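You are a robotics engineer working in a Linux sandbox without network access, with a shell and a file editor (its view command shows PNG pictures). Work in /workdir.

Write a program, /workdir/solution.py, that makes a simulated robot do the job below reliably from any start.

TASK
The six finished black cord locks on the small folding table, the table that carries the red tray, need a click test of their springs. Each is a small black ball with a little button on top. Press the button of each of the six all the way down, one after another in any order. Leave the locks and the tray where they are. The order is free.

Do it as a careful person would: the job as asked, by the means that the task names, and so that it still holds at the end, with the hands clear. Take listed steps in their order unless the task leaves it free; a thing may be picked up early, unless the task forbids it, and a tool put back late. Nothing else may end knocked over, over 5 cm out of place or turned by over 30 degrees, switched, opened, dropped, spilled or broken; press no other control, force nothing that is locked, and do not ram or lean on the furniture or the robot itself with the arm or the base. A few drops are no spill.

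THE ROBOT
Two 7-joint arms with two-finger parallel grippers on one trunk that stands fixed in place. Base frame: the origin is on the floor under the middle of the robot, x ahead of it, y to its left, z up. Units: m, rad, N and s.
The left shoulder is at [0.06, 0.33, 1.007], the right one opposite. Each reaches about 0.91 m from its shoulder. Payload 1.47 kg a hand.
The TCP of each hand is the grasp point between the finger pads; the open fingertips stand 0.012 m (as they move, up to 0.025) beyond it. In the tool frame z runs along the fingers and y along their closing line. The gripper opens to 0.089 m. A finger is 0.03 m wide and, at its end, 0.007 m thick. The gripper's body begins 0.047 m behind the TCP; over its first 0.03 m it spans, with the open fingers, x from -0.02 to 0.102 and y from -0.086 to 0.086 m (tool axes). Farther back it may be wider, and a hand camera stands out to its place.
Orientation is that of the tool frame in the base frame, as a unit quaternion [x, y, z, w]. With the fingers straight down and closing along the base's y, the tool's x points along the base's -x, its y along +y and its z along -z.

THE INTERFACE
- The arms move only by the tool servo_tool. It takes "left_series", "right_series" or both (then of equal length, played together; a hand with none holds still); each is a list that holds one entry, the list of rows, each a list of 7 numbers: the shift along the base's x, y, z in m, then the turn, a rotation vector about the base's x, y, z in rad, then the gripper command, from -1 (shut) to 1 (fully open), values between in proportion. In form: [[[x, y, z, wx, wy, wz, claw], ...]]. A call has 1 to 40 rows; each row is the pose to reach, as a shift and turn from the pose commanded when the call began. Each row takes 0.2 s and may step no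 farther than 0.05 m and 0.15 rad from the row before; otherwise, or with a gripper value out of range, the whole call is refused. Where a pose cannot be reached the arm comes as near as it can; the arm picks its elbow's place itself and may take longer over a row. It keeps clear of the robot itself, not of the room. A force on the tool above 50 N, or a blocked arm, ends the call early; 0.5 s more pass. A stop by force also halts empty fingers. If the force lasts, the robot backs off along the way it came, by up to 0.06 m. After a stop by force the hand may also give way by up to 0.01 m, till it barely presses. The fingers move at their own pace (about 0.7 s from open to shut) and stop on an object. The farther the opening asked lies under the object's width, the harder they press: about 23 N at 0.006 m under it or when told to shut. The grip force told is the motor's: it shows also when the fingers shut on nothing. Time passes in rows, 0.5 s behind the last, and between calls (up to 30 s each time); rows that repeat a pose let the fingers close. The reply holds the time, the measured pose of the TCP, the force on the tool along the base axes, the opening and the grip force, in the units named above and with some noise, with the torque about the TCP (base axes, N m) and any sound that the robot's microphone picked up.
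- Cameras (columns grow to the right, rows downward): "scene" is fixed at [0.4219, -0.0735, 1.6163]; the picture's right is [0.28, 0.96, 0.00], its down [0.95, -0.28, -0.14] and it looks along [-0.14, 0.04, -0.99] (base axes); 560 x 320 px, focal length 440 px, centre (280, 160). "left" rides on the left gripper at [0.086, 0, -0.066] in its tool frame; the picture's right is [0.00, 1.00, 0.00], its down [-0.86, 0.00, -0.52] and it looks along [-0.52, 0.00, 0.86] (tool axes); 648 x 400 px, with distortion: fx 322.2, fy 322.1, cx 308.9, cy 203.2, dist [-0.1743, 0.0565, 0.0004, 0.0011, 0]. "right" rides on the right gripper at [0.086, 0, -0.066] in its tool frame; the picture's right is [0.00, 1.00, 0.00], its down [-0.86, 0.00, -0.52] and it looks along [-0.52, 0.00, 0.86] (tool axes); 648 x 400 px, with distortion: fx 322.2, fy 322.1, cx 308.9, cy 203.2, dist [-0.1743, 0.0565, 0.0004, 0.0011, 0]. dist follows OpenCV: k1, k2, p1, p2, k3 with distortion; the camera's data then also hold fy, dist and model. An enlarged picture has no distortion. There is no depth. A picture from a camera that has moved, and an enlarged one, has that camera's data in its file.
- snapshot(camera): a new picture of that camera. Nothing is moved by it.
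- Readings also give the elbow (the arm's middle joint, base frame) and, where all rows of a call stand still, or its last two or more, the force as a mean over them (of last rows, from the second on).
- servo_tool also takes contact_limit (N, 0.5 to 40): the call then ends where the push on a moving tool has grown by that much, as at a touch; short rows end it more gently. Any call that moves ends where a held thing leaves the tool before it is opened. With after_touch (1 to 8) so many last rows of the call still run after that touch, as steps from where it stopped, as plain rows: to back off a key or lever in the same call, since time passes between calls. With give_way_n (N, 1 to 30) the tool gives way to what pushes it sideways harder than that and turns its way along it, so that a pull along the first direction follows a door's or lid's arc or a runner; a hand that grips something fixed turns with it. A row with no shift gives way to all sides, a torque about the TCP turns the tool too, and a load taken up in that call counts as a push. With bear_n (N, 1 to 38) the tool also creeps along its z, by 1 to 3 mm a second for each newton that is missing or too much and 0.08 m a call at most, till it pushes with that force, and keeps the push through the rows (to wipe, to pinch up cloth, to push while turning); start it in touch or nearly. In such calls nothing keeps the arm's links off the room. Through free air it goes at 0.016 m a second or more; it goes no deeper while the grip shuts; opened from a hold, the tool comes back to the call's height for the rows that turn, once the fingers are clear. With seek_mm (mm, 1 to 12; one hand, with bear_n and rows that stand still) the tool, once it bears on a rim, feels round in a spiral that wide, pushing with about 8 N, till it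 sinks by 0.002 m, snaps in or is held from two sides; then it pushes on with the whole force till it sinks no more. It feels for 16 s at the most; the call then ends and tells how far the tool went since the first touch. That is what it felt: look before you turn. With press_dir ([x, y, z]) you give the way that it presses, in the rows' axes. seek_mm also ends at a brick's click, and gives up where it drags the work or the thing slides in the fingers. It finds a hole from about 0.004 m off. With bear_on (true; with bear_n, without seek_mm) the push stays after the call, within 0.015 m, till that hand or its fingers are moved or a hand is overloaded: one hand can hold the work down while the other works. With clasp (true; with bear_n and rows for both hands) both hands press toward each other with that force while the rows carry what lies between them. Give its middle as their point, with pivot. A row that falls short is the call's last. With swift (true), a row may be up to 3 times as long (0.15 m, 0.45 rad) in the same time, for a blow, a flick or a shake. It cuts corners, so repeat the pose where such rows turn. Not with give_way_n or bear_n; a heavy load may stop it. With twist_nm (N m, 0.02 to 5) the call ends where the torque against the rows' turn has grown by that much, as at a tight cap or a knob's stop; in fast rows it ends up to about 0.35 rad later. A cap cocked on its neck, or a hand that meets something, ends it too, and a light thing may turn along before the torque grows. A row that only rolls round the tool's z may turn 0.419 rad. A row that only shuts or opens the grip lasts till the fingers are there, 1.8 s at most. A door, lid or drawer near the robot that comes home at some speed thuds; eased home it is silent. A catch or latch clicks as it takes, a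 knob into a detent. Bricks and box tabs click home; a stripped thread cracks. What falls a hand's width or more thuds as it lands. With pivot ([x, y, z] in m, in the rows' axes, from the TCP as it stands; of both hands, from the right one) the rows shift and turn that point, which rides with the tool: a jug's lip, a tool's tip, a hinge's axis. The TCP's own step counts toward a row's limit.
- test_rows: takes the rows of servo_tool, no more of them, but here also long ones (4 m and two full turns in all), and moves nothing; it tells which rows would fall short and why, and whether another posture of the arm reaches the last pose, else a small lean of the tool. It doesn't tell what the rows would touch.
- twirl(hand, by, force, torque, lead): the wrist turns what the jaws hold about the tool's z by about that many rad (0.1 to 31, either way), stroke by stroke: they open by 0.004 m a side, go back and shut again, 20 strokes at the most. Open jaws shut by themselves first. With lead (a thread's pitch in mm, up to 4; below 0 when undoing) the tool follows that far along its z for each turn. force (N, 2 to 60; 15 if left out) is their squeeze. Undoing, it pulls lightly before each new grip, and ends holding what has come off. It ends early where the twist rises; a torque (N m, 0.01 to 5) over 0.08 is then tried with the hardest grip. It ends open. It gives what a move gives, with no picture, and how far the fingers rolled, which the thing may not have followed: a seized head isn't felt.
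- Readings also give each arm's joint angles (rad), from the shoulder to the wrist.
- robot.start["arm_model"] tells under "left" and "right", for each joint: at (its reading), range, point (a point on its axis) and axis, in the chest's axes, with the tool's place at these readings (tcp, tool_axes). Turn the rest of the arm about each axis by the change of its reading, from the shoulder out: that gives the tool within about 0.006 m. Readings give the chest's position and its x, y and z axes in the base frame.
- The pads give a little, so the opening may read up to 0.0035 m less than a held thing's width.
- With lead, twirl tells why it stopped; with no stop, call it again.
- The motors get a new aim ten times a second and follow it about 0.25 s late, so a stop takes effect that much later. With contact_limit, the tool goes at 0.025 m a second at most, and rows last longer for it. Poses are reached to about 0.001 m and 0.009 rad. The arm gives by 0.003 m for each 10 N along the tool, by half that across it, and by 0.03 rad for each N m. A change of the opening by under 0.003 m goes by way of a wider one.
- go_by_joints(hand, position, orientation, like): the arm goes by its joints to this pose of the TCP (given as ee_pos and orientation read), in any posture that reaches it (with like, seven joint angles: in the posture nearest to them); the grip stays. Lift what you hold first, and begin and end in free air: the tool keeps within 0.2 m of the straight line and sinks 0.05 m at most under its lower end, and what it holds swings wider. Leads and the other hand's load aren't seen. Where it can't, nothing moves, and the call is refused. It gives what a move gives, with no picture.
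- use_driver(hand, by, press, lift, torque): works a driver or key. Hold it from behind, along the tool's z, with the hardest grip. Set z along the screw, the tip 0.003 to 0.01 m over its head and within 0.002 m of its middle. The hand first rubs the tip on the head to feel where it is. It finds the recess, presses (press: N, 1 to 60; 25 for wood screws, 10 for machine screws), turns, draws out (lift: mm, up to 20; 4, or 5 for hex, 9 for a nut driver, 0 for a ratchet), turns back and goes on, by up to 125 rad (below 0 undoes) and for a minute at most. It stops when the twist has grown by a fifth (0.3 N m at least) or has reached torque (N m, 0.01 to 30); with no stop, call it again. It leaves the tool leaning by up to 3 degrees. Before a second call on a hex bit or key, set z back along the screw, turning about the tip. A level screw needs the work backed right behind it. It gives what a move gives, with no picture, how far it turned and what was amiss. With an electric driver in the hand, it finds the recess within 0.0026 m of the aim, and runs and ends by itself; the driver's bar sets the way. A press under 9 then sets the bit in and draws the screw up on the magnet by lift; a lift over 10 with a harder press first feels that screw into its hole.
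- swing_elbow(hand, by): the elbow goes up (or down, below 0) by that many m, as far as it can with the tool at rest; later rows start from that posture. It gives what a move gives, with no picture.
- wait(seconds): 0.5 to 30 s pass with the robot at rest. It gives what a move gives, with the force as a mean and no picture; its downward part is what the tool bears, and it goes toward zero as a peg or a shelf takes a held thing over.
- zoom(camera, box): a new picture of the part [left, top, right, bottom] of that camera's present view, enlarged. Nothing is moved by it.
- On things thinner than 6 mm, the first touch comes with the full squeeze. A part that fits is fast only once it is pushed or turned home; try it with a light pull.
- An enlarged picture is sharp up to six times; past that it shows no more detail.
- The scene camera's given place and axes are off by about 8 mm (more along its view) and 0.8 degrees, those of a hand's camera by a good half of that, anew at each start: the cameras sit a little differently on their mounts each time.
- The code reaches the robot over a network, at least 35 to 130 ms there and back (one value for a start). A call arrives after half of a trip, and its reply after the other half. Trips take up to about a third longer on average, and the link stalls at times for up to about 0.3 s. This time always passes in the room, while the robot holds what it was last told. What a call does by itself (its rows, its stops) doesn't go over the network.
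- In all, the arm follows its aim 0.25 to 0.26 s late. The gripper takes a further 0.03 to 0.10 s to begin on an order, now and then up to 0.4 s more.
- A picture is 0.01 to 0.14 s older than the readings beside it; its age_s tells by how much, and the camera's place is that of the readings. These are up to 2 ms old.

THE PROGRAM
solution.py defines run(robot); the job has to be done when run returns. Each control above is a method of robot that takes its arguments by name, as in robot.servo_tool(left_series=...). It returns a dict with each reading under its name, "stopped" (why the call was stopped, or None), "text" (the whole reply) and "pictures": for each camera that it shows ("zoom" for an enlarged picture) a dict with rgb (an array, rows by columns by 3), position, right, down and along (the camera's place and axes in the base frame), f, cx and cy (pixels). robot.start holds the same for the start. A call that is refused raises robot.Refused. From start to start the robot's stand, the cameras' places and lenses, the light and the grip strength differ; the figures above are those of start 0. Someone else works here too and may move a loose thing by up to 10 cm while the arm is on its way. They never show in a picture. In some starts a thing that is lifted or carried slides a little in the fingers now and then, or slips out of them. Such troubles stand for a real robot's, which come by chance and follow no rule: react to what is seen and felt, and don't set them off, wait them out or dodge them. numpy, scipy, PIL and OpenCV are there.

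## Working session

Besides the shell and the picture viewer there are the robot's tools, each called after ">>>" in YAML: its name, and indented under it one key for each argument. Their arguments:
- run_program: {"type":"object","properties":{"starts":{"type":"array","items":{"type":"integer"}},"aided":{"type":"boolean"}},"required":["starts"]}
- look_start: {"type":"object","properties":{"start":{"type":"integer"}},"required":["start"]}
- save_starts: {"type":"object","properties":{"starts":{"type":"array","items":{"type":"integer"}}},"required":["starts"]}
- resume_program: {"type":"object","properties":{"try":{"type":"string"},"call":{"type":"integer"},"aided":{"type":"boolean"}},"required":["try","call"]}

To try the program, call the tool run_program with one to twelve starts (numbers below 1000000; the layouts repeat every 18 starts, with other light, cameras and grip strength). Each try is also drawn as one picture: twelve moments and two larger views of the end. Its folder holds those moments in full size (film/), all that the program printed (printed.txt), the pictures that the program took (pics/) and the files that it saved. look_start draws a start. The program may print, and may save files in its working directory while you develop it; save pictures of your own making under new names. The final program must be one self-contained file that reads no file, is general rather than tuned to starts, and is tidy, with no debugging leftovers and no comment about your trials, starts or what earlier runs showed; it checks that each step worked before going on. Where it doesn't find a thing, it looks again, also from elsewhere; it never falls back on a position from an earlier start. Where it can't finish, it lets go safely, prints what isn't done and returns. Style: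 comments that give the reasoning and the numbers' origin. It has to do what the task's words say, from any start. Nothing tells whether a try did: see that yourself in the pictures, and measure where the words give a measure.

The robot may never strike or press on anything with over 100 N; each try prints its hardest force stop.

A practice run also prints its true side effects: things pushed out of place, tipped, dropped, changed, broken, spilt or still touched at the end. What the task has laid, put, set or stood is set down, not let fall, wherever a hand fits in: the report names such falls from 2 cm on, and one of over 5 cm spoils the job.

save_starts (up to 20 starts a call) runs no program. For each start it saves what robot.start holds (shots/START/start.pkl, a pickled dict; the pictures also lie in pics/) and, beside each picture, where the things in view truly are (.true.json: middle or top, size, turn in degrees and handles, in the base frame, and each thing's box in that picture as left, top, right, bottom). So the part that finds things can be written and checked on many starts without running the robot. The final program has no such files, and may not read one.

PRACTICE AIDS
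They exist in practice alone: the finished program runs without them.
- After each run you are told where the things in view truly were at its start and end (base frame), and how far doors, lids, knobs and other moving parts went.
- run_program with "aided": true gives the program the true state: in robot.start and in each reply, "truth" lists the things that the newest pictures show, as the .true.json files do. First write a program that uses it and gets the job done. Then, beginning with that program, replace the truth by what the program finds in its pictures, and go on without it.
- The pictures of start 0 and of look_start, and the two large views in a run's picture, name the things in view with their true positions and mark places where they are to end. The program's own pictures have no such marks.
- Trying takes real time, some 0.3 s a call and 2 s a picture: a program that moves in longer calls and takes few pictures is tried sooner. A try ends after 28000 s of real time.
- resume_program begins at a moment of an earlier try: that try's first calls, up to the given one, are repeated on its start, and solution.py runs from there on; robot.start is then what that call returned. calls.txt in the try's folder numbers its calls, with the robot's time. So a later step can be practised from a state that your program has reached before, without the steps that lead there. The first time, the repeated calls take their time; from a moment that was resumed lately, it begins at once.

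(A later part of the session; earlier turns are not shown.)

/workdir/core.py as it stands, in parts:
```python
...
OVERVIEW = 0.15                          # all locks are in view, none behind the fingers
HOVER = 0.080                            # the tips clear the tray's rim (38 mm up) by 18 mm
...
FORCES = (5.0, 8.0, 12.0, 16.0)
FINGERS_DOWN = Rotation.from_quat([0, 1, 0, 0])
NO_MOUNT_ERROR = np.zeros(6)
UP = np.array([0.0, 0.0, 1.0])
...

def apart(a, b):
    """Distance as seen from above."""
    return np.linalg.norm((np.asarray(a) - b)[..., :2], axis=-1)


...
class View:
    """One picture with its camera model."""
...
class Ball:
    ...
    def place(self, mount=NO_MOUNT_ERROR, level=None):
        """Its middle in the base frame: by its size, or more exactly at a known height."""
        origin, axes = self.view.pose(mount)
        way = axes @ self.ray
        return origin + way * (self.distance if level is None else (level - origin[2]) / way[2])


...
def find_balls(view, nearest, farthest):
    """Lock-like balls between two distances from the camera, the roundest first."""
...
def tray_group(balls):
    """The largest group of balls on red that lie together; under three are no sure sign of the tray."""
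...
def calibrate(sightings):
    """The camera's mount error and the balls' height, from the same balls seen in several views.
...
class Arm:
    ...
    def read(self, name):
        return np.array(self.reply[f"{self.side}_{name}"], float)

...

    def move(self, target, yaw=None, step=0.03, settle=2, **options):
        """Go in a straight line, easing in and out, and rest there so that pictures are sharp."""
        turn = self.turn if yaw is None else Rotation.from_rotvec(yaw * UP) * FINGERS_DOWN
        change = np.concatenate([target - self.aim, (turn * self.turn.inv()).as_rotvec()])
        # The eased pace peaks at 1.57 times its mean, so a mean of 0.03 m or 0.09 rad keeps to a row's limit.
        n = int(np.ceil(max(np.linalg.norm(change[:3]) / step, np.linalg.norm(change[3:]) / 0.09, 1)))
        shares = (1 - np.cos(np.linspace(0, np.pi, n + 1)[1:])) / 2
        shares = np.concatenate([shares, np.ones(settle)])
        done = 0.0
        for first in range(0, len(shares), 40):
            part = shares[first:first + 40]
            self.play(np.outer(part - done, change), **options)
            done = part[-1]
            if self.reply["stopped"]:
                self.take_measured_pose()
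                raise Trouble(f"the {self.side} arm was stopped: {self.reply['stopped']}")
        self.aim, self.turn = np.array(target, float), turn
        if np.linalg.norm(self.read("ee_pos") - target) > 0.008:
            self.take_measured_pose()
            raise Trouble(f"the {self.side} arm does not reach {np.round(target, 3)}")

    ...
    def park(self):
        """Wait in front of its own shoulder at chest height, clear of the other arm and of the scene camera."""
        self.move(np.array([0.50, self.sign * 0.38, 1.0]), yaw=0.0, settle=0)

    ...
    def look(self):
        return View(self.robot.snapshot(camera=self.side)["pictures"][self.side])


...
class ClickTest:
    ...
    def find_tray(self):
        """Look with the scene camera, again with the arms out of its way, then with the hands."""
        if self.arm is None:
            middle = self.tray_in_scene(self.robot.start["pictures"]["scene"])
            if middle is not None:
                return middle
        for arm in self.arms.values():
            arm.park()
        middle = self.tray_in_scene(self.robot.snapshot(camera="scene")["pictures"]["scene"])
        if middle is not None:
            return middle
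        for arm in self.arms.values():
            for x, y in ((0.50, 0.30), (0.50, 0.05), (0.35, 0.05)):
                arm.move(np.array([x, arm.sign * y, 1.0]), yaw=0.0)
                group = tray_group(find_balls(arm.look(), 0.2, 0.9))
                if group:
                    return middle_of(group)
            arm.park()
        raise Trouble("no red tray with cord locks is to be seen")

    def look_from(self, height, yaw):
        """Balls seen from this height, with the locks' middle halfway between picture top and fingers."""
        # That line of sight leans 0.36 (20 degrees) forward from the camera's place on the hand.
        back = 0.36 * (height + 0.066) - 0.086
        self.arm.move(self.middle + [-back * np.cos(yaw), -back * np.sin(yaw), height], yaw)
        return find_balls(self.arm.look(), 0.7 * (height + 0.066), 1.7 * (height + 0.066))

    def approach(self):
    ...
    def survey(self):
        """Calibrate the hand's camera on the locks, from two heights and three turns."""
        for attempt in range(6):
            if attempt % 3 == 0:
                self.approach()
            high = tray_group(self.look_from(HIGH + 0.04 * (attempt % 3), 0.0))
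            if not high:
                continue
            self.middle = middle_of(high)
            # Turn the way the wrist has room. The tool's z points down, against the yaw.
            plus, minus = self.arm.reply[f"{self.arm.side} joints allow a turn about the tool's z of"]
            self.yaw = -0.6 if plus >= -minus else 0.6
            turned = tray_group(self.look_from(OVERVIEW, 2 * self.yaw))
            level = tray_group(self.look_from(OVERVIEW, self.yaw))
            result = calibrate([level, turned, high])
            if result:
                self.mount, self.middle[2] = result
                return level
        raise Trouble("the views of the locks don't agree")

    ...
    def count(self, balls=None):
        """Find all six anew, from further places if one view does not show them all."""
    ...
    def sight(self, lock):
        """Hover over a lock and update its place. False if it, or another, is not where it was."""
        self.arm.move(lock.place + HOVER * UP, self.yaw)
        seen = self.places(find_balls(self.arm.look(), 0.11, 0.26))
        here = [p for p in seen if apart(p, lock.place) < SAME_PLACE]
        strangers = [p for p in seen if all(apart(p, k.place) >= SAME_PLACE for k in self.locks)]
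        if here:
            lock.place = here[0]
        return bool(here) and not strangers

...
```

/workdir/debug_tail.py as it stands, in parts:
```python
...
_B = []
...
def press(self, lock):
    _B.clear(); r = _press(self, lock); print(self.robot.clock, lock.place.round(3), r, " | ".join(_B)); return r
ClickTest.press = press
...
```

>>> run_program:
  starts: [4,5,6]
  aided: true

```text
start 4: the program ran to its end; ended at 80 s after 49 calls; force stops 0; side effects: none; picture: runs/005_start4/film.png
truly, at the start (base frame, m): captive push button middle [0.453, 0.073, 0.679], slid to -0.0 (shut 0.0, open 0.003); captive push button middle [0.488, 0.075, 0.68], slid to -0.0 (shut 0.0, open 0.003); captive push button middle [0.453, 0.111, 0.679], slid to -0.0 (shut 0.0, open 0.003); cord lock middle [0.459, 0.04, 0.672], turned 177.0 degrees; cord lock middle [0.453, 0.111, 0.672], turned 162.0 degrees; cord lock middle [0.488, 0.075, 0.672], turned 178.0 degrees; cord lock middle [0.426, 0.041, 0.672], turned 123.0 degrees; cord lock middle [0.453, 0.073, 0.672], turned -171.0 degrees; red tray middle [0.454, 0.076, 0.685], turned 48.0 degrees; cord lock middle [0.419, 0.075, 0.672], turned 138.0 degrees; kitchen scale middle [0.389, 0.686, 0.709], turned -135.0 degrees; folding table middle [0.495, 0.12, 0.33], turned 45.0 degrees
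truly, at the end (base frame, m): captive push button middle [0.454, 0.072, 0.679], slid to -0.0 (shut 0.0, open 0.003); captive push button middle [0.427, 0.042, 0.679], slid to -0.0 (shut 0.0, open 0.003); captive push button middle [0.461, 0.04, 0.679], slid to -0.0 (shut 0.0, open 0.003); captive push button middle [0.42, 0.074, 0.679], slid to -0.0 (shut 0.0, open 0.003); captive push button middle [0.488, 0.075, 0.68], slid to -0.0 (shut 0.0, open 0.003); captive push button middle [0.454, 0.111, 0.679], slid to -0.0 (shut 0.0, open 0.003); red tray middle [0.454, 0.076, 0.685], turned 48.0 degrees; cord lock middle [0.454, 0.072, 0.672], turned -171.0 degrees; cord lock middle [0.461, 0.04, 0.672], turned 177.0 degrees; cord lock middle [0.488, 0.075, 0.672], turned 178.0 degrees; cord lock middle [0.427, 0.042, 0.672], turned 123.0 degrees; cord lock middle [0.42, 0.074, 0.672], turned 138.0 degrees; cord lock middle [0.454, 0.111, 0.672], turned 162.0 degrees; folding table middle [0.495, 0.12, 0.33], turned 45.0 degrees
truly, parts that move: captive push button slides from 0 (shut) to 3 (open) mm: -0 at the start, -0 to 3.4 on the way, -0 at the end
tray [0.4524 0.0773 0.6509]
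cal [6, 6, 6] (array([-0.0006, -0.001 , -0.0007,  0.0029,  0.0008,  0.0001]), np.float64(0.6708587657475833))
24.4 [0.454 0.072 0.671] True z=0.7053 c=1 F=1.1 off=[ 0.1 -0.8] now=0.0034 | z=0.7050 c=0 F=7.4 off=[ 0.4 -0.1] now=0.0034
34.3 [0.46  0.04  0.671] True z=0.7054 c=1 F=1.8 off=[ 1.1 -0.4] now=0.0034 | z=0.7052 c=0 F=7.6 off=[ 0.6 -0.9] now=0.0034
44.4 [0.427 0.041 0.671] True z=0.7055 c=1 F=1.6 off=[ 1.8 -0.9] now=0.0033 | z=0.7051 c=0 F=7.8 off=[ 1.3 -1.1] now=0.0034
54.4 [0.42  0.074 0.671] True z=0.7055 c=1 F=1.2 off=[ 1.9 -0.6] now=0.0034 | z=0.7053 c=0 F=7.3 off=[ 1.8 -0.8] now=0.0034
65.6 [0.454 0.11  0.671] True z=0.7053 c=1 F=1.6 off=[ 1.6 -0.8] now=0.0034 | z=0.7052 c=0 F=7.5 off=[ 1.1 -0.7] now=0.0034
76.9 [0.489 0.074 0.671] True z=0.7052 c=1 F=1.6 off=[ 1.4 -1. ] now=0.0034 | z=0.7053 c=0 F=7.6 off=[ 0.7 -1.2] now=0.0034
6 of 6 buttons pressed to the stop, each with a click.

start 5: the program ran to its end; ended at 74 s after 48 calls; force stops 0; side effects: none; picture: runs/005_start5/film.png
truly, at the start (base frame, m): captive push button middle [0.453, 0.002, 0.679], slid to -0.0 (shut 0.0, open 0.003); captive push button middle [0.426, -0.029, 0.679], slid to -0.0 (shut 0.0, open 0.003); captive push button middle [0.459, -0.03, 0.679], slid to -0.0 (shut 0.0, open 0.003); captive push button middle [0.419, 0.004, 0.679], slid to -0.0 (shut 0.0, open 0.003); captive push button middle [0.488, 0.004, 0.68], slid to -0.0 (shut 0.0, open 0.003); captive push button middle [0.453, 0.04, 0.679], slid to -0.0 (shut 0.0, open 0.003); cord lock middle [0.453, 0.04, 0.672], turned 162.0 degrees; cord lock middle [0.488, 0.004, 0.672], turned 178.0 degrees; red tray middle [0.454, 0.005, 0.685], turned 48.0 degrees; cord lock middle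 [0.453, 0.002, 0.672], turned -171.0 degrees; cord lock middle [0.419, 0.004, 0.672], turned 138.0 degrees; cord lock middle [0.459, -0.03, 0.672], turned 177.0 degrees; cord lock middle [0.426, -0.029, 0.672], turned 123.0 degrees; folding table middle [0.495, 0.049, 0.33], turned 45.0 degrees
truly, at the end (base frame, m): captive push button middle [0.453, 0.003, 0.679], slid to -0.0 (shut 0.0, open 0.003); captive push button middle [0.425, -0.029, 0.679], slid to -0.0 (shut 0.0, open 0.003); captive push button middle [0.461, -0.029, 0.679], slid to -0.0 (shut 0.0, open 0.003); captive push button middle [0.419, 0.004, 0.679], slid to -0.0 (shut 0.0, open 0.003); captive push button middle [0.488, 0.005, 0.68], slid to -0.0 (shut 0.0, open 0.003); captive push button middle [0.453, 0.041, 0.679], slid to -0.0 (shut 0.0, open 0.003); red tray middle [0.454, 0.006, 0.685], turned 48.0 degrees; cord lock middle [0.453, 0.003, 0.672], turned -171.0 degrees; cord lock middle [0.461, -0.029, 0.672], turned 177.0 degrees; cord lock middle [0.488, 0.005, 0.672], turned 178.0 degrees; cord lock middle [0.419, 0.004, 0.672], turned 138.0 degrees; cord lock middle [0.425, -0.029, 0.672], turned 123.0 degrees; cord lock middle [0.453, 0.041, 0.672], turned 162.0 degrees; folding table middle [0.495, 0.049, 0.33], turned 45.0 degrees; kitchen scale middle [0.389, 0.615, 0.709], turned -135.0 degrees; kitchen scale tare button middle [0.289, 0.637, 0.719], slid to -0.0 (shut 0.0, open 0.002)
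truly, parts that move: captive push button slides from 0 (shut) to 3 (open) mm: -0 at the start, -0 to 3.4 on the way, -0 at the end; kitchen scale tare button slides from 0 (shut) to 2 (open) mm: -0 at the start, -0 to -0 on the way, -0 at the end
tray [ 0.4528 -0.0029  0.6549]
cal [6, 6, 6] (array([-0.0035,  0.0022,  0.0013,  0.0013, -0.0012, -0.0007]), np.float64(0.6646576365495467))
22.4 [0.454 0.003 0.665] True z=0.7051 c=1 F=3.0 off=[0.3 0.7] now=0.0034 | z=0.7050 c=0 F=7.2 off=[0.6 0.2] now=0.0034
33.0 [ 0.46  -0.029  0.665] True z=0.7053 c=1 F=3.1 off=[1.1 1.3] now=0.0034 | z=0.7051 c=0 F=7.8 off=[0.5 0.8] now=0.0034
42.5 [ 0.426 -0.028  0.665] True z=0.7052 c=1 F=2.7 off=[-0.1  1.1] now=0.0034 | z=0.7052 c=0 F=7.6 off=[0.2 0.8] now=0.0034
52.0 [0.419 0.005 0.665] True z=0.7051 c=1 F=3.0 off=[0.3 0.7] now=0.0034 | z=0.7051 c=0 F=7.7 off=[0.7 0. ] now=0.0034
61.5 [0.453 0.042 0.665] True z=0.7053 c=1 F=2.9 off=[0.4 0.9] now=0.0034 | z=0.7051 c=0 F=7.2 off=[0.5 0.4] now=0.0034
70.9 [0.488 0.006 0.665] True z=0.7053 c=1 F=3.1 off=[-0.2  1. ] now=0.0034 | z=0.7052 c=0 F=7.6 off=[0.2 0.8] now=0.0034
6 of 6 buttons pressed to the stop, each with a click.

start 6: the program ran to its end; ended at 77 s after 49 calls; force stops 0; side effects: none; picture: runs/005_start6/film.png
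truly, at the start (base frame, m): captive push button middle [0.453, -0.068, 0.679], slid to -0.0 (shut 0.0, open 0.003); captive push button middle [0.426, -0.1, 0.679], slid to -0.0 (shut 0.0, open 0.003); captive push button middle [0.459, -0.101, 0.679], slid to -0.0 (shut 0.0, open 0.003); captive push button middle [0.419, -0.067, 0.679], slid to -0.0 (shut 0.0, open 0.003); captive push button middle [0.488, -0.066, 0.68], slid to -0.0 (shut 0.0, open 0.003); captive push button middle [0.453, -0.03, 0.679], slid to -0.0 (shut 0.0, open 0.003); cord lock middle [0.453, -0.03, 0.672], turned 162.0 degrees; cord lock middle [0.488, -0.066, 0.672], turned 178.0 degrees; red tray middle [0.454, -0.065, 0.685], turned 48.0 degrees; cord lock middle [0.453, -0.068, 0.672], turned -171.0 degrees; cord lock middle [0.419, -0.067, 0.672], turned 138.0 degrees; cord lock middle [0.459, -0.101, 0.672], turned 177.0 degrees; cord lock middle [0.426, -0.1, 0.672], turned 123.0 degrees; folding table middle [0.495, -0.021, 0.33], turned 45.0 degrees
truly, at the end (base frame, m): captive push button middle [0.455, -0.067, 0.679], slid to -0.0 (shut 0.0, open 0.003); captive push button middle [0.427, -0.1, 0.679], slid to -0.0 (shut 0.0, open 0.003); captive push button middle [0.46, -0.1, 0.679], slid to -0.0 (shut 0.0, open 0.003); captive push button middle [0.419, -0.066, 0.679], slid to -0.0 (shut 0.0, open 0.003); captive push button middle [0.489, -0.066, 0.68], slid to -0.0 (shut 0.0, open 0.003); captive push button middle [0.453, -0.029, 0.679], slid to -0.0 (shut 0.0, open 0.003); red tray middle [0.454, -0.065, 0.685], turned 48.0 degrees; cord lock middle [0.455, -0.067, 0.672], turned -171.0 degrees; cord lock middle [0.46, -0.1, 0.672], turned 177.0 degrees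; cord lock middle [0.489, -0.066, 0.672], turned 178.0 degrees; cord lock middle [0.427, -0.1, 0.672], turned 123.0 degrees; cord lock middle [0.419, -0.066, 0.672], turned 138.0 degrees; cord lock middle [0.453, -0.029, 0.672], turned 162.0 degrees; folding table middle [0.495, -0.021, 0.33], turned 45.0 degrees
truly, parts that move: captive push button slides from 0 (shut) to 3 (open) mm: -0 at the start, -0 to 3.4 on the way, -0 at the end
tray [ 0.4663 -0.069   0.6544]
cal [6, 6, 6] (array([-0.0012, -0.0008, -0.0005, -0.0012,  0.0016,  0.0007]), np.float64(0.6710740888886266))
22.9 [ 0.453 -0.07   0.671] True z=0.7053 c=1 F=1.2 off=[-0.2 -1.7] now=0.0034 | z=0.7052 c=0 F=7.6 off=[-0.3 -1.7] now=0.0034
32.5 [ 0.459 -0.102  0.671] True z=0.7055 c=1 F=1.5 off=[ 0.  -1.3] now=0.0034 | z=0.7053 c=0 F=7.4 off=[ 0.4 -0.8] now=0.0034
42.2 [ 0.426 -0.101  0.671] True z=0.7053 c=1 F=1.4 off=[-1.  -0.4] now=0.0034 | z=0.7052 c=0 F=7.2 off=[-0.4  0. ] now=0.0034
53.0 [ 0.419 -0.068  0.671] True z=0.7052 c=1 F=1.6 off=[ 0.1 -1.6] now=0.0034 | z=0.7051 c=0 F=7.7 off=[ 0.9 -1. ] now=0.0034
62.7 [ 0.453 -0.031  0.671] True z=0.7054 c=1 F=1.4 off=[ 0.5 -0.4] now=0.0034 | z=0.7052 c=0 F=7.1 off=[ 0.2 -0.4] now=0.0034
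73.6 [ 0.488 -0.067  0.671] True z=0.7054 c=1 F=2.1 off=[-0.5 -0.9] now=0.0034 | z=0.7052 c=0 F=7.8 off=[ 0.  -0.6] now=0.0034
6 of 6 buttons pressed to the stop, each with a click.
```

```bash
cd /workdir; python3 - <<'EOF'
s=open('core.py').read()
def rep(a,b):
    global s
    assert s.count(a)==1,(a,s.count(a))
    s=s.replace(a,b)
rep('''def apart(a, b):''','''def attitude(yaw, lean=0.0):
    """Fingers down, turned about the vertical; a lean swings the camera up over its target."""
    return Rotation.from_euler("ZY", [yaw, np.pi + lean])


def apart(a, b):''')
rep('''FINGERS_DOWN = Rotation.from_quat([0, 1, 0, 0])
''','''CAMERA = np.array([0.086, 0.0, -0.066])  # the hand camera's place in the tool frame
''')
rep('''    def move(self, target, yaw=None, step=0.03, settle=2, **options):''','''    def move(self, target, turn=None, step=0.03, settle=2, **options):''')
rep('''        turn = self.turn if yaw is None else Rotation.from_rotvec(yaw * UP) * FINGERS_DOWN
''','''        turn = self.turn if turn is None else turn
''')
rep('''1.0]), yaw=0.0, settle=0)''','''1.0]), attitude(0.0), settle=0)''')
rep('''1.0]), yaw=0.0)''','''1.0]), attitude(0.0))''')
rep('''    def look_from(self, height, yaw):''','''    def look_from(self, height, yaw, lean=0.0):''')
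rep('''        # That line of sight leans 0.36 (20 degrees) forward from the camera's place on the hand.
        back = 0.36 * (height + 0.066) - 0.086
        self.arm.move(self.middle + [-back * np.cos(yaw), -back * np.sin(yaw), height], yaw)
        return find_balls(self.arm.look(), 0.7 * (height + 0.066), 1.7 * (height + 0.066))
''','''        # That line of sight is 20 degrees (a slope of 0.36) off the fingers' direction.
        depth, turn = height - CAMERA[2], attitude(yaw, lean)
        self.arm.move(self.middle - turn.apply(CAMERA + depth * np.array([-0.36, 0, 1])), turn)
        return find_balls(self.arm.look(), 0.7 * depth, 1.7 * depth)
''')
rep('''            level = tray_group(self.look_from(OVERVIEW, self.yaw))
            result = calibrate([level, turned, high])''','''            leaning = tray_group(self.look_from(OVERVIEW, self.yaw, lean=0.4))
            level = tray_group(self.look_from(OVERVIEW, self.yaw))
            result = calibrate([level, leaning, turned, high])''')
rep('''lock.place + HOVER * UP, self.yaw)''','''lock.place + HOVER * UP, attitude(self.yaw))''')
open('core.py','w').write(s)
d=open('debug_tail.py').read()
d=d.replace('''print(self.robot.clock, lock.place.round(3), r, " | ".join(_B))''','''print(self.robot.clock, r, " | ".join(_B) if len(_B) != 2 or not r else _B[-1])''')
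open('debug_tail.py','w').write(d)
EOF
cat core.py debug_tail.py > solution.py; python3 -c "
import solution as s, numpy as np
print(s.attitude(0).as_quat(), s.attitude(0.6).as_matrix().round(2))
for lean in (0,0.4):
    t=s.attitude(0,lean); print(t.apply([-0.36,0,1]), -t.apply(s.CAMERA+0.216*np.array([-0.36,0,1])))
"
```

```text
[0. 1. 0. 0.] [[-0.83 -0.56  0.  ]
 [-0.56  0.83  0.  ]
 [-0.   -0.   -1.  ]]
[ 0.36  0.   -1.  ] [ 0.0082 -0.      0.15  ]
[-0.0578  0.     -1.0613] [ 0.066 -0.     0.135]
```

>>> run_program:
  starts: [7,8,9,10,11,12,13,14]
  aided: true

```text
start 7: the program ran to its end; ended at 81 s after 51 calls; force stops 0; side effects: none; picture: runs/006_start7/film.png
truly, at the start (base frame, m): captive push button middle [0.453, 0.073, 0.679], slid to -0.0 (shut 0.0, open 0.003); captive push button middle [0.426, 0.041, 0.679], slid to -0.0 (shut 0.0, open 0.003); captive push button middle [0.459, 0.04, 0.679], slid to -0.0 (shut 0.0, open 0.003); captive push button middle [0.419, 0.075, 0.679], slid to -0.0 (shut 0.0, open 0.003); captive push button middle [0.488, 0.075, 0.68], slid to -0.0 (shut 0.0, open 0.003); captive push button middle [0.453, 0.111, 0.679], slid to -0.0 (shut 0.0, open 0.003); cord lock middle [0.453, 0.111, 0.672], turned 162.0 degrees; red tray middle [0.454, 0.076, 0.685], turned 48.0 degrees; cord lock middle [0.453, 0.073, 0.672], turned -171.0 degrees; cord lock middle [0.488, 0.075, 0.672], turned 178.0 degrees; cord lock middle [0.419, 0.075, 0.672], turned 138.0 degrees; cord lock middle [0.459, 0.04, 0.672], turned 177.0 degrees; cord lock middle [0.426, 0.041, 0.672], turned 123.0 degrees; folding table middle [0.495, 0.12, 0.33], turned 45.0 degrees
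truly, at the end (base frame, m): captive push button middle [0.454, 0.073, 0.679], slid to -0.0 (shut 0.0, open 0.003); captive push button middle [0.427, 0.041, 0.679], slid to -0.0 (shut 0.0, open 0.003); captive push button middle [0.46, 0.04, 0.679], slid to -0.0 (shut 0.0, open 0.003); captive push button middle [0.42, 0.075, 0.679], slid to -0.0 (shut 0.0, open 0.003); captive push button middle [0.489, 0.074, 0.68], slid to -0.0 (shut 0.0, open 0.003); captive push button middle [0.453, 0.111, 0.679], slid to -0.0 (shut 0.0, open 0.003); red tray middle [0.454, 0.076, 0.685], turned 48.0 degrees; cord lock middle [0.454, 0.073, 0.672], turned -171.0 degrees; cord lock middle [0.46, 0.04, 0.672], turned 177.0 degrees; cord lock middle [0.489, 0.074, 0.672], turned 178.0 degrees; cord lock middle [0.42, 0.075, 0.672], turned 138.0 degrees; cord lock middle [0.453, 0.111, 0.672], turned 162.0 degrees; cord lock middle [0.427, 0.041, 0.672], turned 123.0 degrees; folding table middle [0.495, 0.12, 0.33], turned 45.0 degrees
truly, parts that move: captive push button slides from 0 (shut) to 3 (open) mm: -0 at the start, -0 to 3.4 on the way, -0 at the end
tray [0.4379 0.0683 0.6525]
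cal [6, 6, 6, 6] (array([ 0.0041,  0.0013, -0.0009,  0.0038, -0.0007,  0.0007]), np.float64(0.6725874243471669))
25.2 True z=0.7052 c=0 F=7.3 off=[-0.5 -0.8] now=0.0034
35.2 True z=0.7053 c=0 F=7.1 off=[ 0.4 -1. ] now=0.0034
45.1 True z=0.7052 c=0 F=7.3 off=[-0.8 -0.7] now=0.0034
56.3 True z=0.7050 c=0 F=7.7 off=[ 0.1 -1.4] now=0.0034
66.2 True z=0.7051 c=0 F=7.3 off=[-0.6 -1. ] now=0.0034
77.4 True z=0.7052 c=0 F=7.2 off=[ 0.6 -0.7] now=0.0034
6 of 6 buttons pressed to the stop, each with a click.

start 8: the program ran to its end; ended at 83 s after 51 calls; force stops 0; side effects: none; picture: runs/006_start8/film.png
truly, at the start (base frame, m): captive push button middle [0.488, 0.004, 0.68], slid to -0.0 (shut 0.0, open 0.003); cord lock middle [0.459, -0.03, 0.672], turned 177.0 degrees; cord lock middle [0.488, 0.004, 0.672], turned 178.0 degrees; red tray middle [0.454, 0.005, 0.685], turned 48.0 degrees; folding table middle [0.495, 0.049, 0.33], turned 45.0 degrees
truly, at the end (base frame, m): captive push button middle [0.454, 0.004, 0.679], slid to -0.0 (shut 0.0, open 0.003); captive push button middle [0.426, -0.029, 0.679], slid to -0.0 (shut 0.0, open 0.003); captive push button middle [0.46, -0.03, 0.679], slid to -0.0 (shut 0.0, open 0.003); captive push button middle [0.419, 0.005, 0.679], slid to -0.0 (shut 0.0, open 0.003); captive push button middle [0.488, 0.005, 0.68], slid to -0.0 (shut 0.0, open 0.003); captive push button middle [0.453, 0.041, 0.679], slid to -0.0 (shut 0.0, open 0.003); red tray middle [0.454, 0.006, 0.685], turned 48.0 degrees; cord lock middle [0.454, 0.004, 0.672], turned -171.0 degrees; cord lock middle [0.46, -0.03, 0.672], turned 177.0 degrees; cord lock middle [0.488, 0.005, 0.672], turned 178.0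 degrees; cord lock middle [0.426, -0.029, 0.672], turned 123.0 degrees; cord lock middle [0.419, 0.005, 0.672], turned 138.0 degrees; cord lock middle [0.453, 0.041, 0.672], turned 162.0 degrees; folding table middle [0.495, 0.049, 0.33], turned 45.0 degrees; kitchen scale middle [0.389, 0.615, 0.709], turned -135.0 degrees; kitchen scale tare button middle [0.289, 0.637, 0.719], slid to -0.0 (shut 0.0, open 0.002)
truly, parts that move: captive push button slides from 0 (shut) to 3 (open) mm: -0 at the start, -0 to 3.4 on the way, -0 at the end; kitchen scale tare button slides from 0 (shut) to 2 (open) mm: -0 at the start, -0 to -0 on the way, -0 at the end
TRUTH NEW 0 zoom [('cord lock', (0.419, 0.004)), ('cord lock', (0.453, 0.04)), ('cord lock', (0.453, 0.002)), ('cord lock', (0.426, -0.029))]
tray [0.4623 0.0124 0.6703]
cal [6, 6, 6, 6] (array([-0.0047, -0.0018, -0.0048,  0.0037, -0.0021, -0.0016]), np.float64(0.6719345550487807))
26.8 True z=0.7052 c=0 F=7.3 off=[ 1.1 -0.7] now=0.0034
37.0 True z=0.7050 c=0 F=6.8 off=[ 0.5 -1. ] now=0.0034
47.0 True z=0.7051 c=0 F=7.5 off=[0.  0.6] now=0.0034
58.4 True z=0.7049 c=0 F=7.2 off=[-0.1 -0.4] now=0.0034
68.5 True z=0.7051 c=0 F=7.0 off=[0.1 0.7] now=0.0034
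79.8 True z=0.7053 c=0 F=7.4 off=[ 0.6 -0.4] now=0.0034
6 of 6 buttons pressed to the stop, each with a click.

start 9: the program ran to its end; ended at 85 s after 53 calls; force stops 0; side effects: none; picture: runs/006_start9/film.png
truly, at the start (base frame, m): captive push button middle [0.453, -0.068, 0.679], slid to -0.0 (shut 0.0, open 0.003); captive push button middle [0.426, -0.1, 0.679], slid to -0.0 (shut 0.0, open 0.003); captive push button middle [0.459, -0.101, 0.679], slid to -0.0 (shut 0.0, open 0.003); captive push button middle [0.419, -0.067, 0.679], slid to -0.0 (shut 0.0, open 0.003); captive push button middle [0.488, -0.066, 0.68], slid to -0.0 (shut 0.0, open 0.003); captive push button middle [0.453, -0.03, 0.679], slid to -0.0 (shut 0.0, open 0.003); cord lock middle [0.453, -0.03, 0.672], turned 162.0 degrees; cord lock middle [0.488, -0.066, 0.672], turned 178.0 degrees; cord lock middle [0.459, -0.101, 0.672], turned 177.0 degrees; cord lock middle [0.426, -0.1, 0.672], turned 123.0 degrees; red tray middle [0.454, -0.065, 0.685], turned 48.0 degrees; cord lock middle [0.453, -0.069, 0.672], turned -171.0 degrees; cord lock middle [0.419, -0.067, 0.672], turned 138.0 degrees
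truly, at the end (base frame, m): captive push button middle [0.454, -0.068, 0.679], slid to -0.0 (shut 0.0, open 0.003); captive push button middle [0.426, -0.1, 0.679], slid to -0.0 (shut 0.0, open 0.003); captive push button middle [0.46, -0.102, 0.679], slid to -0.0 (shut 0.0, open 0.003); captive push button middle [0.419, -0.066, 0.679], slid to -0.0 (shut 0.0, open 0.003); captive push button middle [0.489, -0.066, 0.68], slid to -0.0 (shut 0.0, open 0.003); captive push button middle [0.454, -0.029, 0.679], slid to -0.0 (shut 0.0, open 0.003); red tray middle [0.454, -0.065, 0.685], turned 48.0 degrees; cord lock middle [0.454, -0.068, 0.672], turned -171.0 degrees; cord lock middle [0.46, -0.102, 0.672], turned 177.0 degrees; cord lock middle [0.489, -0.066, 0.672], turned 178.0 degrees; cord lock middle [0.419, -0.066, 0.672], turned 138.0 degrees; cord lock middle [0.426, -0.1, 0.672], turned 123.0 degrees; cord lock middle [0.454, -0.029, 0.672], turned 162.0 degrees; folding table middle [0.495, -0.021, 0.33], turned 45.0 degrees; kitchen scale middle [0.389, 0.544, 0.709], turned -135.0 degrees; kitchen scale tare button middle [0.289, 0.566, 0.719], slid to -0.0 (shut 0.0, open 0.002)
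truly, parts that move: captive push button slides from 0 (shut) to 3 (open) mm: -0 at the start, -0 to 3.4 on the way, -0 at the end; kitchen scale tare button slides from 0 (shut) to 2 (open) mm: -0 at the start, -0 to -0 on the way, -0 at the end
tray [ 0.4397 -0.0764  0.6607]
cal [6, 6, 6, 6] (array([-0.0003,  0.0007,  0.0015,  0.0033, -0.0046,  0.0003]), np.float64(0.6722743848454088))
27.9 True z=0.7051 c=0 F=7.0 off=[ 1.  -0.4] now=0.0034
37.8 True z=0.7053 c=0 F=7.4 off=[0.9 1.1] now=0.0034
47.7 True z=0.7051 c=0 F=7.5 off=[1.7 1.2] now=0.0034
60.4 True z=0.7056 c=1 F=1.3 off=[ 1.1 -0.8] now=0.0034 | z=0.7050 c=0 F=7.6 off=[ 0.7 -0.5] now=0.0034 | z=0.7048 c=0 F=11.1 off=[ 0.9 -1. ] now=0.0034
71.5 True z=0.7051 c=0 F=7.6 off=[ 1.3 -0.7] now=0.0034
81.4 True z=0.7054 c=0 F=7.5 off=[ 1.4 -0.5] now=0.0034
6 of 6 buttons pressed to the stop, each with a click.

start 10: the program ran to its end; ended at 78 s after 50 calls; force stops 0; side effects: none; picture: runs/006_start10/film.png
truly, at the start (base frame, m): captive push button middle [0.453, 0.073, 0.679], slid to -0.0 (shut 0.0, open 0.003); captive push button middle [0.488, 0.075, 0.68], slid to -0.0 (shut 0.0, open 0.003); captive push button middle [0.453, 0.111, 0.679], slid to -0.0 (shut 0.0, open 0.003); cord lock middle [0.459, 0.04, 0.672], turned 177.0 degrees; cord lock middle [0.488, 0.075, 0.672], turned 178.0 degrees; cord lock middle [0.453, 0.111, 0.672], turned 162.0 degrees; cord lock middle [0.426, 0.041, 0.672], turned 123.0 degrees; cord lock middle [0.453, 0.073, 0.672], turned -171.0 degrees; red tray middle [0.454, 0.076, 0.685], turned 48.0 degrees; kitchen scale middle [0.389, 0.686, 0.709], turned -135.0 degrees; cord lock middle [0.419, 0.075, 0.672], turned 138.0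 degrees; folding table middle [0.495, 0.12, 0.33], turned 45.0 degrees
truly, at the end (base frame, m): captive push button middle [0.454, 0.072, 0.679], slid to -0.0 (shut 0.0, open 0.003); captive push button middle [0.427, 0.04, 0.679], slid to -0.0 (shut 0.0, open 0.003); captive push button middle [0.46, 0.039, 0.679], slid to -0.0 (shut 0.0, open 0.003); captive push button middle [0.418, 0.074, 0.679], slid to -0.0 (shut 0.0, open 0.003); captive push button middle [0.489, 0.075, 0.68], slid to -0.0 (shut 0.0, open 0.003); captive push button middle [0.454, 0.111, 0.679], slid to -0.0 (shut 0.0, open 0.003); red tray middle [0.454, 0.076, 0.685], turned 48.0 degrees; cord lock middle [0.454, 0.072, 0.672], turned -171.0 degrees; cord lock middle [0.489, 0.075, 0.672], turned 178.0 degrees; cord lock middle [0.46, 0.039, 0.672], turned 177.0 degrees; cord lock middle [0.454, 0.111, 0.672], turned 162.0 degrees; cord lock middle [0.418, 0.074, 0.672], turned 138.0 degrees; cord lock middle [0.427, 0.04, 0.672], turned 123.0 degrees; folding table middle [0.495, 0.12, 0.33], turned 45.0 degrees
truly, parts that move: captive push button slides from 0 (shut) to 3 (open) mm: -0 at the start, -0 to 3.4 on the way, -0 at the end
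tray [0.4606 0.0681 0.6523]
cal [6, 6, 6, 6] (array([ 0.001 , -0.0015,  0.0005,  0.0054,  0.0039, -0.0001]), np.float64(0.6724865133017177))
27.2 True z=0.7062 c=1 F=1.1 off=[-0.1  0.5] now=0.0026 | z=0.7053 c=0 F=7.2 off=[0.6 0.4] now=0.0034 | z=0.7050 c=0 F=10.8 off=[-0.1  1. ] now=0.0034
36.9 True z=0.7050 c=0 F=7.1 off=[0.9 0.7] now=0.0034
46.5 True z=0.7051 c=0 F=7.0 off=[0.2 0.6] now=0.0034
56.2 True z=0.7052 c=0 F=7.0 off=[1.1 1.2] now=0.0034
65.8 True z=0.7050 c=0 F=6.8 off=[0.4 0.7] now=0.0034
75.5 True z=0.7053 c=0 F=7.0 off=[ 0.5 -0.5] now=0.0034
6 of 6 buttons pressed to the stop, each with a click.

start 11: the program ran to its end; ended at 82 s after 52 calls; force stops 0; side effects: none; picture: runs/006_start11/film.png
truly, at the start (base frame, m): captive push button middle [0.453, 0.002, 0.679], slid to -0.0 (shut 0.0, open 0.003); captive push button middle [0.426, -0.029, 0.679], slid to -0.0 (shut 0.0, open 0.003); captive push button middle [0.459, -0.03, 0.679], slid to -0.0 (shut 0.0, open 0.003); captive push button middle [0.419, 0.004, 0.679], slid to -0.0 (shut 0.0, open 0.003); captive push button middle [0.488, 0.004, 0.68], slid to -0.0 (shut 0.0, open 0.003); captive push button middle [0.453, 0.04, 0.679], slid to -0.0 (shut 0.0, open 0.003); cord lock middle [0.459, -0.03, 0.672], turned 177.0 degrees; cord lock middle [0.426, -0.029, 0.672], turned 123.0 degrees; cord lock middle [0.453, 0.002, 0.672], turned -171.0 degrees; red tray middle [0.454, 0.005, 0.685], turned 48.0 degrees; cord lock middle [0.488, 0.004, 0.672], turned 178.0 degrees; cord lock middle [0.453, 0.04, 0.672], turned 162.0 degrees; cord lock middle [0.419, 0.004, 0.672], turned 138.0 degrees
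truly, at the end (base frame, m): captive push button middle [0.454, 0.003, 0.679], slid to -0.0 (shut 0.0, open 0.003); captive push button middle [0.426, -0.029, 0.679], slid to -0.0 (shut 0.0, open 0.003); captive push button middle [0.46, -0.029, 0.679], slid to -0.0 (shut 0.0, open 0.003); captive push button middle [0.419, 0.004, 0.679], slid to -0.0 (shut 0.0, open 0.003); captive push button middle [0.488, 0.004, 0.68], slid to -0.0 (shut 0.0, open 0.003); captive push button middle [0.453, 0.041, 0.679], slid to -0.0 (shut 0.0, open 0.003); red tray middle [0.454, 0.006, 0.685], turned 48.0 degrees; cord lock middle [0.454, 0.003, 0.672], turned -171.0 degrees; cord lock middle [0.46, -0.029, 0.672], turned 177.0 degrees; cord lock middle [0.488, 0.004, 0.672], turned 178.0 degrees; cord lock middle [0.426, -0.029, 0.672], turned 123.0 degrees; cord lock middle [0.419, 0.004, 0.672], turned 138.0 degrees; cord lock middle [0.453, 0.041, 0.672], turned 162.0 degrees; folding table middle [0.495, 0.049, 0.33], turned 45.0 degrees; kitchen scale middle [0.389, 0.615, 0.709], turned -135.0 degrees
truly, parts that move: captive push button slides from 0 (shut) to 3 (open) mm: -0 at the start, -0 to 3.4 on the way, -0 at the end
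tray [0.458  0.0088 0.6803]
cal [6, 6, 6, 6] (array([ 0.0024,  0.0009,  0.0001,  0.0026, -0.0013, -0.0008]), np.float64(0.6729529046938594))
25.6 True z=0.7053 c=0 F=6.7 off=[ 1.  -0.2] now=0.0034
36.5 True z=0.7051 c=0 F=7.3 off=[ 0.6 -1.1] now=0.0034
47.8 True z=0.7055 c=1 F=1.2 off=[0.7 1. ] now=0.0032 | z=0.7049 c=0 F=7.7 off=[1.8 0.8] now=0.0034 | z=0.7047 c=0 F=11.2 off=[0.7 1.7] now=0.0034
57.5 True z=0.7051 c=0 F=7.6 off=[0.9 1.1] now=0.0034
69.0 True z=0.7056 c=1 F=1.3 off=[0.5 0.7] now=0.0031 | z=0.7050 c=0 F=6.8 off=[0.7 0.9] now=0.0034 | z=0.7048 c=0 F=11.4 off=[0.4 0.5] now=0.0034
78.6 True z=0.7053 c=0 F=7.2 off=[0.1 1.3] now=0.0034
6 of 6 buttons pressed to the stop, each with a click.

start 12: the program ran to its end; ended at 82 s after 51 calls; force stops 0; side effects: none; picture: runs/006_start12/film.png
truly, at the start (base frame, m): captive push button middle [0.453, 0.073, 0.679], slid to -0.0 (shut 0.0, open 0.003); captive push button middle [0.426, 0.041, 0.679], slid to -0.0 (shut 0.0, open 0.003); captive push button middle [0.459, 0.04, 0.679], slid to -0.0 (shut 0.0, open 0.003); captive push button middle [0.419, 0.075, 0.679], slid to -0.0 (shut 0.0, open 0.003); captive push button middle [0.488, 0.075, 0.68], slid to -0.0 (shut 0.0, open 0.003); captive push button middle [0.453, 0.111, 0.679], slid to -0.0 (shut 0.0, open 0.003); cord lock middle [0.459, 0.04, 0.672], turned 177.0 degrees; cord lock middle [0.426, 0.041, 0.672], turned 123.0 degrees; cord lock middle [0.488, 0.075, 0.672], turned 178.0 degrees; cord lock middle [0.453, 0.073, 0.672], turned -171.0 degrees; red tray middle [0.454, 0.076, 0.685], turned 48.0 degrees; cord lock middle [0.419, 0.075, 0.672], turned 138.0 degrees; cord lock middle [0.453,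 0.111, 0.672], turned 162.0 degrees; folding table middle [0.495, 0.12, 0.33], turned 45.0 degrees; kitchen scale middle [0.389, 0.686, 0.709], turned -135.0 degrees
truly, at the end (base frame, m): captive push button middle [0.454, 0.073, 0.679], slid to -0.0 (shut 0.0, open 0.003); captive push button middle [0.427, 0.04, 0.679], slid to -0.0 (shut 0.0, open 0.003); captive push button middle [0.461, 0.04, 0.679], slid to -0.0 (shut 0.0, open 0.003); captive push button middle [0.419, 0.074, 0.679], slid to -0.0 (shut 0.0, open 0.003); captive push button middle [0.489, 0.075, 0.68], slid to -0.0 (shut 0.0, open 0.003); captive push button middle [0.453, 0.111, 0.679], slid to -0.0 (shut 0.0, open 0.003); red tray middle [0.454, 0.076, 0.685], turned 48.0 degrees; cord lock middle [0.454, 0.073, 0.672], turned -171.0 degrees; cord lock middle [0.461, 0.04, 0.672], turned 177.0 degrees; cord lock middle [0.489, 0.075, 0.672], turned 178.0 degrees; cord lock middle [0.427, 0.04, 0.672], turned 123.0 degrees; cord lock middle [0.419, 0.074, 0.672], turned 138.0 degrees; cord lock middle [0.453, 0.111, 0.672], turned 162.0 degrees; folding table middle [0.495, 0.12, 0.33], turned 45.0 degrees
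truly, parts that move: captive push button slides from 0 (shut) to 3 (open) mm: -0 at the start, -0 to 3.4 on the way, -0 at the end
tray [0.4465 0.085  0.6692]
cal [6, 6, 6, 6] (array([ 0.003 , -0.0001, -0.0019,  0.0077, -0.0003, -0.0028]), np.float64(0.6722755440152597))
28.8 True z=0.7059 c=1 F=1.0 off=[-0.8 -0.4] now=0.0029 | z=0.7050 c=0 F=7.3 off=[-1.  -0.6] now=0.0034 | z=0.7052 c=0 F=11.1 off=[-1.6 -0.3] now=0.0034
38.7 True z=0.7051 c=0 F=7.4 off=[-1.1 -0.4] now=0.0034
48.5 True z=0.7050 c=0 F=7.2 off=[-1.3 -0.1] now=0.0034
58.3 True z=0.7053 c=0 F=7.4 off=[-0.7 -0.7] now=0.0034
68.1 True z=0.7052 c=0 F=7.3 off=[-1.  -0.6] now=0.0034
79.2 True z=0.7049 c=0 F=7.3 off=[-0.5 -1.4] now=0.0034
6 of 6 buttons pressed to the stop, each with a click.

start 13: the program ran to its end; ended at 87 s after 53 calls; force stops 0; side effects: none; picture: runs/006_start13/film.png
truly, at the start (base frame, m): captive push button middle [0.459, -0.03, 0.679], slid to -0.0 (shut 0.0, open 0.003); captive push button middle [0.488, 0.004, 0.68], slid to -0.0 (shut 0.0, open 0.003); cord lock middle [0.459, -0.03, 0.672], turned 177.0 degrees; cord lock middle [0.426, -0.029, 0.672], turned 123.0 degrees; cord lock middle [0.488, 0.004, 0.672], turned 178.0 degrees; cord lock middle [0.453, 0.002, 0.672], turned -171.0 degrees; red tray middle [0.454, 0.005, 0.685], turned 48.0 degrees; cord lock middle [0.419, 0.004, 0.672], turned 138.0 degrees; cord lock middle [0.453, 0.04, 0.672], turned 162.0 degrees; folding table middle [0.495, 0.049, 0.33], turned 45.0 degrees
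truly, at the end (base frame, m): captive push button middle [0.454, 0.003, 0.679], slid to -0.0 (shut 0.0, open 0.003); captive push button middle [0.427, -0.029, 0.679], slid to -0.0 (shut 0.0, open 0.003); captive push button middle [0.459, -0.029, 0.679], slid to -0.0 (shut 0.0, open 0.003); captive push button middle [0.419, 0.004, 0.679], slid to -0.0 (shut 0.0, open 0.003); captive push button middle [0.487, 0.005, 0.68], slid to -0.0 (shut 0.0, open 0.003); captive push button middle [0.453, 0.042, 0.679], slid to -0.0 (shut 0.0, open 0.003); red tray middle [0.454, 0.006, 0.685], turned 48.0 degrees; cord lock middle [0.454, 0.003, 0.672], turned -171.0 degrees; cord lock middle [0.459, -0.029, 0.672], turned 177.0 degrees; cord lock middle [0.487, 0.005, 0.672], turned 178.0 degrees; cord lock middle [0.427, -0.029, 0.672], turned 123.0 degrees; cord lock middle [0.419, 0.004, 0.672], turned 138.0 degrees; cord lock middle [0.453, 0.042, 0.672], turned 162.0 degrees; folding table middle [0.495, 0.049, 0.33], turned 45.0 degrees; kitchen scale middle [0.389, 0.615, 0.709], turned -135.0 degrees
truly, parts that move: captive push button slides from 0 (shut) to 3 (open) mm: -0 at the start, -0 to 3.4 on the way, -0 at the end
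tray [ 0.4342 -0.0074  0.6618]
cal [6, 6, 6, 6] (array([ 0.0019, -0.0024, -0.0027,  0.0012, -0.0024,  0.0044]), np.float64(0.6726989648075602))
26.9 True z=0.7052 c=0 F=7.0 off=[1.2 0.2] now=0.0034
38.5 True z=0.7054 c=0 F=7.1 off=[0.3 0.4] now=0.0034
50.0 True z=0.7053 c=0 F=7.3 off=[0.3 0.6] now=0.0034
61.7 True z=0.7049 c=0 F=7.0 off=[1.2 1.1] now=0.0034
72.0 True z=0.7051 c=0 F=7.1 off=[0.9 0.9] now=0.0034
83.8 True z=0.7052 c=0 F=7.0 off=[1.5 0.2] now=0.0034
6 of 6 buttons pressed to the stop, each with a click.

start 14: the program ran to its end; ended at 83 s after 54 calls; force stops 0; side effects: none; picture: runs/006_start14/film.png
truly, at the start (base frame, m): captive push button middle [0.453, 0.002, 0.679], slid to -0.0 (shut 0.0, open 0.003); captive push button middle [0.459, -0.03, 0.679], slid to -0.0 (shut 0.0, open 0.003); captive push button middle [0.488, 0.004, 0.68], slid to -0.0 (shut 0.0, open 0.003); captive push button middle [0.453, 0.04, 0.679], slid to -0.0 (shut 0.0, open 0.003); cord lock middle [0.453, 0.04, 0.672], turned 162.0 degrees; cord lock middle [0.488, 0.004, 0.672], turned 178.0 degrees; red tray middle [0.454, 0.005, 0.685], turned 48.0 degrees; cord lock middle [0.453, 0.002, 0.672], turned -171.0 degrees; cord lock middle [0.419, 0.004, 0.672], turned 138.0 degrees; cord lock middle [0.459, -0.03, 0.672], turned 177.0 degrees; cord lock middle [0.426, -0.029, 0.672], turned 123.0 degrees; folding table middle [0.495, 0.049, 0.33], turned 45.0 degrees; kitchen scale middle [0.389, 0.615, 0.709], turned -135.0 degrees
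truly, at the end (base frame, m): captive push button middle [0.454, 0.003, 0.679], slid to -0.0 (shut 0.0, open 0.003); captive push button middle [0.426, -0.029, 0.679], slid to -0.0 (shut 0.0, open 0.003); captive push button middle [0.46, -0.03, 0.679], slid to -0.0 (shut 0.0, open 0.003); captive push button middle [0.419, 0.005, 0.679], slid to -0.0 (shut 0.0, open 0.003); captive push button middle [0.488, 0.005, 0.68], slid to -0.0 (shut 0.0, open 0.003); captive push button middle [0.453, 0.042, 0.679], slid to -0.0 (shut 0.0, open 0.003); red tray middle [0.454, 0.006, 0.685], turned 48.0 degrees; cord lock middle [0.454, 0.003, 0.672], turned -171.0 degrees; cord lock middle [0.46, -0.03, 0.672], turned 177.0 degrees; cord lock middle [0.488, 0.005, 0.672], turned 178.0 degrees; cord lock middle [0.426, -0.029, 0.672], turned 123.0 degrees; cord lock middle [0.419, 0.005, 0.672], turned 138.0 degrees; cord lock middle [0.453, 0.042, 0.672], turned 162.0 degrees; folding table middle [0.495, 0.049, 0.33], turned 45.0 degrees; kitchen scale middle [0.389, 0.615, 0.709], turned -135.0 degrees
truly, parts that move: captive push button slides from 0 (shut) to 3 (open) mm: -0 at the start, -0 to 3.4 on the way, -0 at the end; kitchen scale tare button slides from 0 (shut) to 2 (open) mm: -0 at the start, -0 to -0 on the way, -0 at the end
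tray [0.4424 0.0013 0.6495]
cal [6, 6, 6, 6] (array([-0.0006,  0.0003,  0.003 , -0.001 ,  0.0003,  0.0014]), np.float64(0.6735493127492209))
26.8 True z=0.7063 c=1 F=0.9 off=[ 1.8 -0.7] now=0.0028 | z=0.7052 c=0 F=7.0 off=[ 2.3 -0.7] now=0.0034 | z=0.7051 c=0 F=11.1 off=[2.  0.3] now=0.0034
36.5 True z=0.7052 c=0 F=7.6 off=[3.  0.5] now=0.0034
48.8 True z=0.7056 c=1 F=0.8 off=[1.3 1.3] now=0.0034 | z=0.7050 c=0 F=7.3 off=[1.8 1.9] now=0.0034 | z=0.7047 c=0 F=11.3 off=[1.7 1.5] now=0.0034
58.5 True z=0.7049 c=0 F=7.2 off=[ 2.4 -0.7] now=0.0034
69.3 True z=0.7052 c=0 F=6.9 off=[2.2 0.4] now=0.0034
80.1 True z=0.7052 c=0 F=7.2 off=[1.7 0.3] now=0.0034
6 of 6 buttons pressed to the stop, each with a click.
```

```bash
cd /workdir; cat > t2.py <<'EOF'
import pickle, glob, sys, numpy as np
import core as C
np.set_printoptions(precision=1,suppress=True,linewidth=200)
allr=[]
for d in sorted(glob.glob('runs/006_*')):
    log=[l for l in pickle.load(open(d+'/log.pkl','rb')) if l['tag'].startswith('snapshot')]
    V=[C.View(l['pic']) for l in log]
    S=[C.tray_group(C.find_balls(v,0.15,0.5)) for v in V[:4]]
    mount,level=C.calibrate(S[::-1])
    out=[]
    for k,(v,l) in enumerate(zip(V,log)):
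        T=np.array([t['centre'] for t in l['truth'] if t['name']=='cord lock'])
        B=S[k] if k<4 else C.find_balls(v,0.11,0.3)
        E=[]
        for b in B:
            p=b.place(mount,level); i=np.argmin(C.apart(T,p)); E.append((p-T[i])[:2]*1000)
            allr.append((b.roundness,np.linalg.norm(E[-1]),(b.place(mount)[2]-level)*1000,b.distance))
        E=np.array(E); out.append(f"{len(E)}:{E.mean(0)}")
    print(d[-7:],' '.join(out))
allr=np.array(allr); np.set_printoptions(precision=2)
print(np.percentile(allr,[0,1,50,99,100],axis=0))
EOF
python3 t2.py
```

```text
start10 6:[-0.6  0.1] 6:[-0.6  0.1] 6:[-0.6  0.2] 6:[-0.5  0.1] 6:[0.2 0.2] 5:[-0.   0.7] 4:[0.4 0.7] 5:[ 0.8 -0.1] 6:[ 0.1 -0.3] 6:[ 0.  -0.1] 6:[-0.2  0.1]
start11 6:[0.3 0.7] 6:[0.4 0.7] 6:[0.4 0.7] 6:[0.3 0.6] 6:[0.3 0.3] 6:[0.  0.5] 6:[0.5 0.3] 5:[0.5 0.2] 5:[0.4 0.5] 6:[0.4 0.5] 6:[0.4 0.9]
start12 6:[-0.3 -0.6] 6:[-0.3 -0.6] 6:[-0.3 -0.4] 6:[-0.4 -0.8] 6:[-0.7 -0.3] 6:[-0.8 -0.3] 6:[-1.2 -0.5] 5:[-0.8 -0.3] 5:[-0.7 -0. ] 6:[-0.6 -0.1] 6:[-0.6 -0.5]
start13 6:[0.6 0.4] 6:[0.6 0.5] 6:[0.6 0.3] 6:[0.7 0.5] 6:[1.  0.5] 6:[0.6 0.5] 6:[0.6 0.8] 4:[0.6 1. ] 4:[0.7 0.6] 6:[0.9 0.6] 6:[0.8 0.5]
start14 6:[0.9 0.4] 6:[1.  0.4] 6:[0.9 0.2] 6:[1.1 0.5] 6:[1.5 0.2] 6:[1.5 1.4] 6:[2.5 1.5] 4:[2.7 0.3] 4:[ 1.4 -1.4] 6:[0.8 0.2] 6:[1.  0.7]
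_start7 6:[ 0.1 -0.7] 6:[ 0.  -0.6] 6:[ 0.  -0.7] 6:[ 0.1 -0.7] 5:[ 0.1 -0.8] 5:[-0.  -0.9] 4:[-0.6 -1. ] 5:[-0.6 -0.4] 6:[-0.1 -0.3] 6:[ 0.4 -0.9] 6:[ 0.2 -0.8]
_start8 6:[ 0.5 -0.6] 6:[ 0.6 -0.6] 6:[ 0.6 -0.6] 6:[ 0.5 -0.7] 6:[ 0.7 -0. ] 6:[-0.1 -0.1] 6:[-0.1 -0.7] 5:[-0.4 -1.1] 5:[-0.4 -0.5] 5:[0.3 0. ] 6:[ 0.5 -0.9]
_start9 6:[ 0.7 -0. ] 6:[ 0.7 -0. ] 6:[ 0.7 -0.1] 6:[ 0.7 -0. ] 6:[ 1.  -0.4] 6:[ 0.9 -0.2] 6:[ 1.2 -0.2] 5:[ 1.1 -0.5] 5:[ 1.  -0.4] 6:[ 0.7 -0.6] 6:[0.9 0.1]
[[  0.67   0.02 -26.55   0.14]
 [  0.71   0.1  -20.25   0.15]
 [  1.     0.88  -5.53   0.21]
 [  1.     3.     0.58   0.34]
 [  1.     4.11   1.1    0.36]]
```

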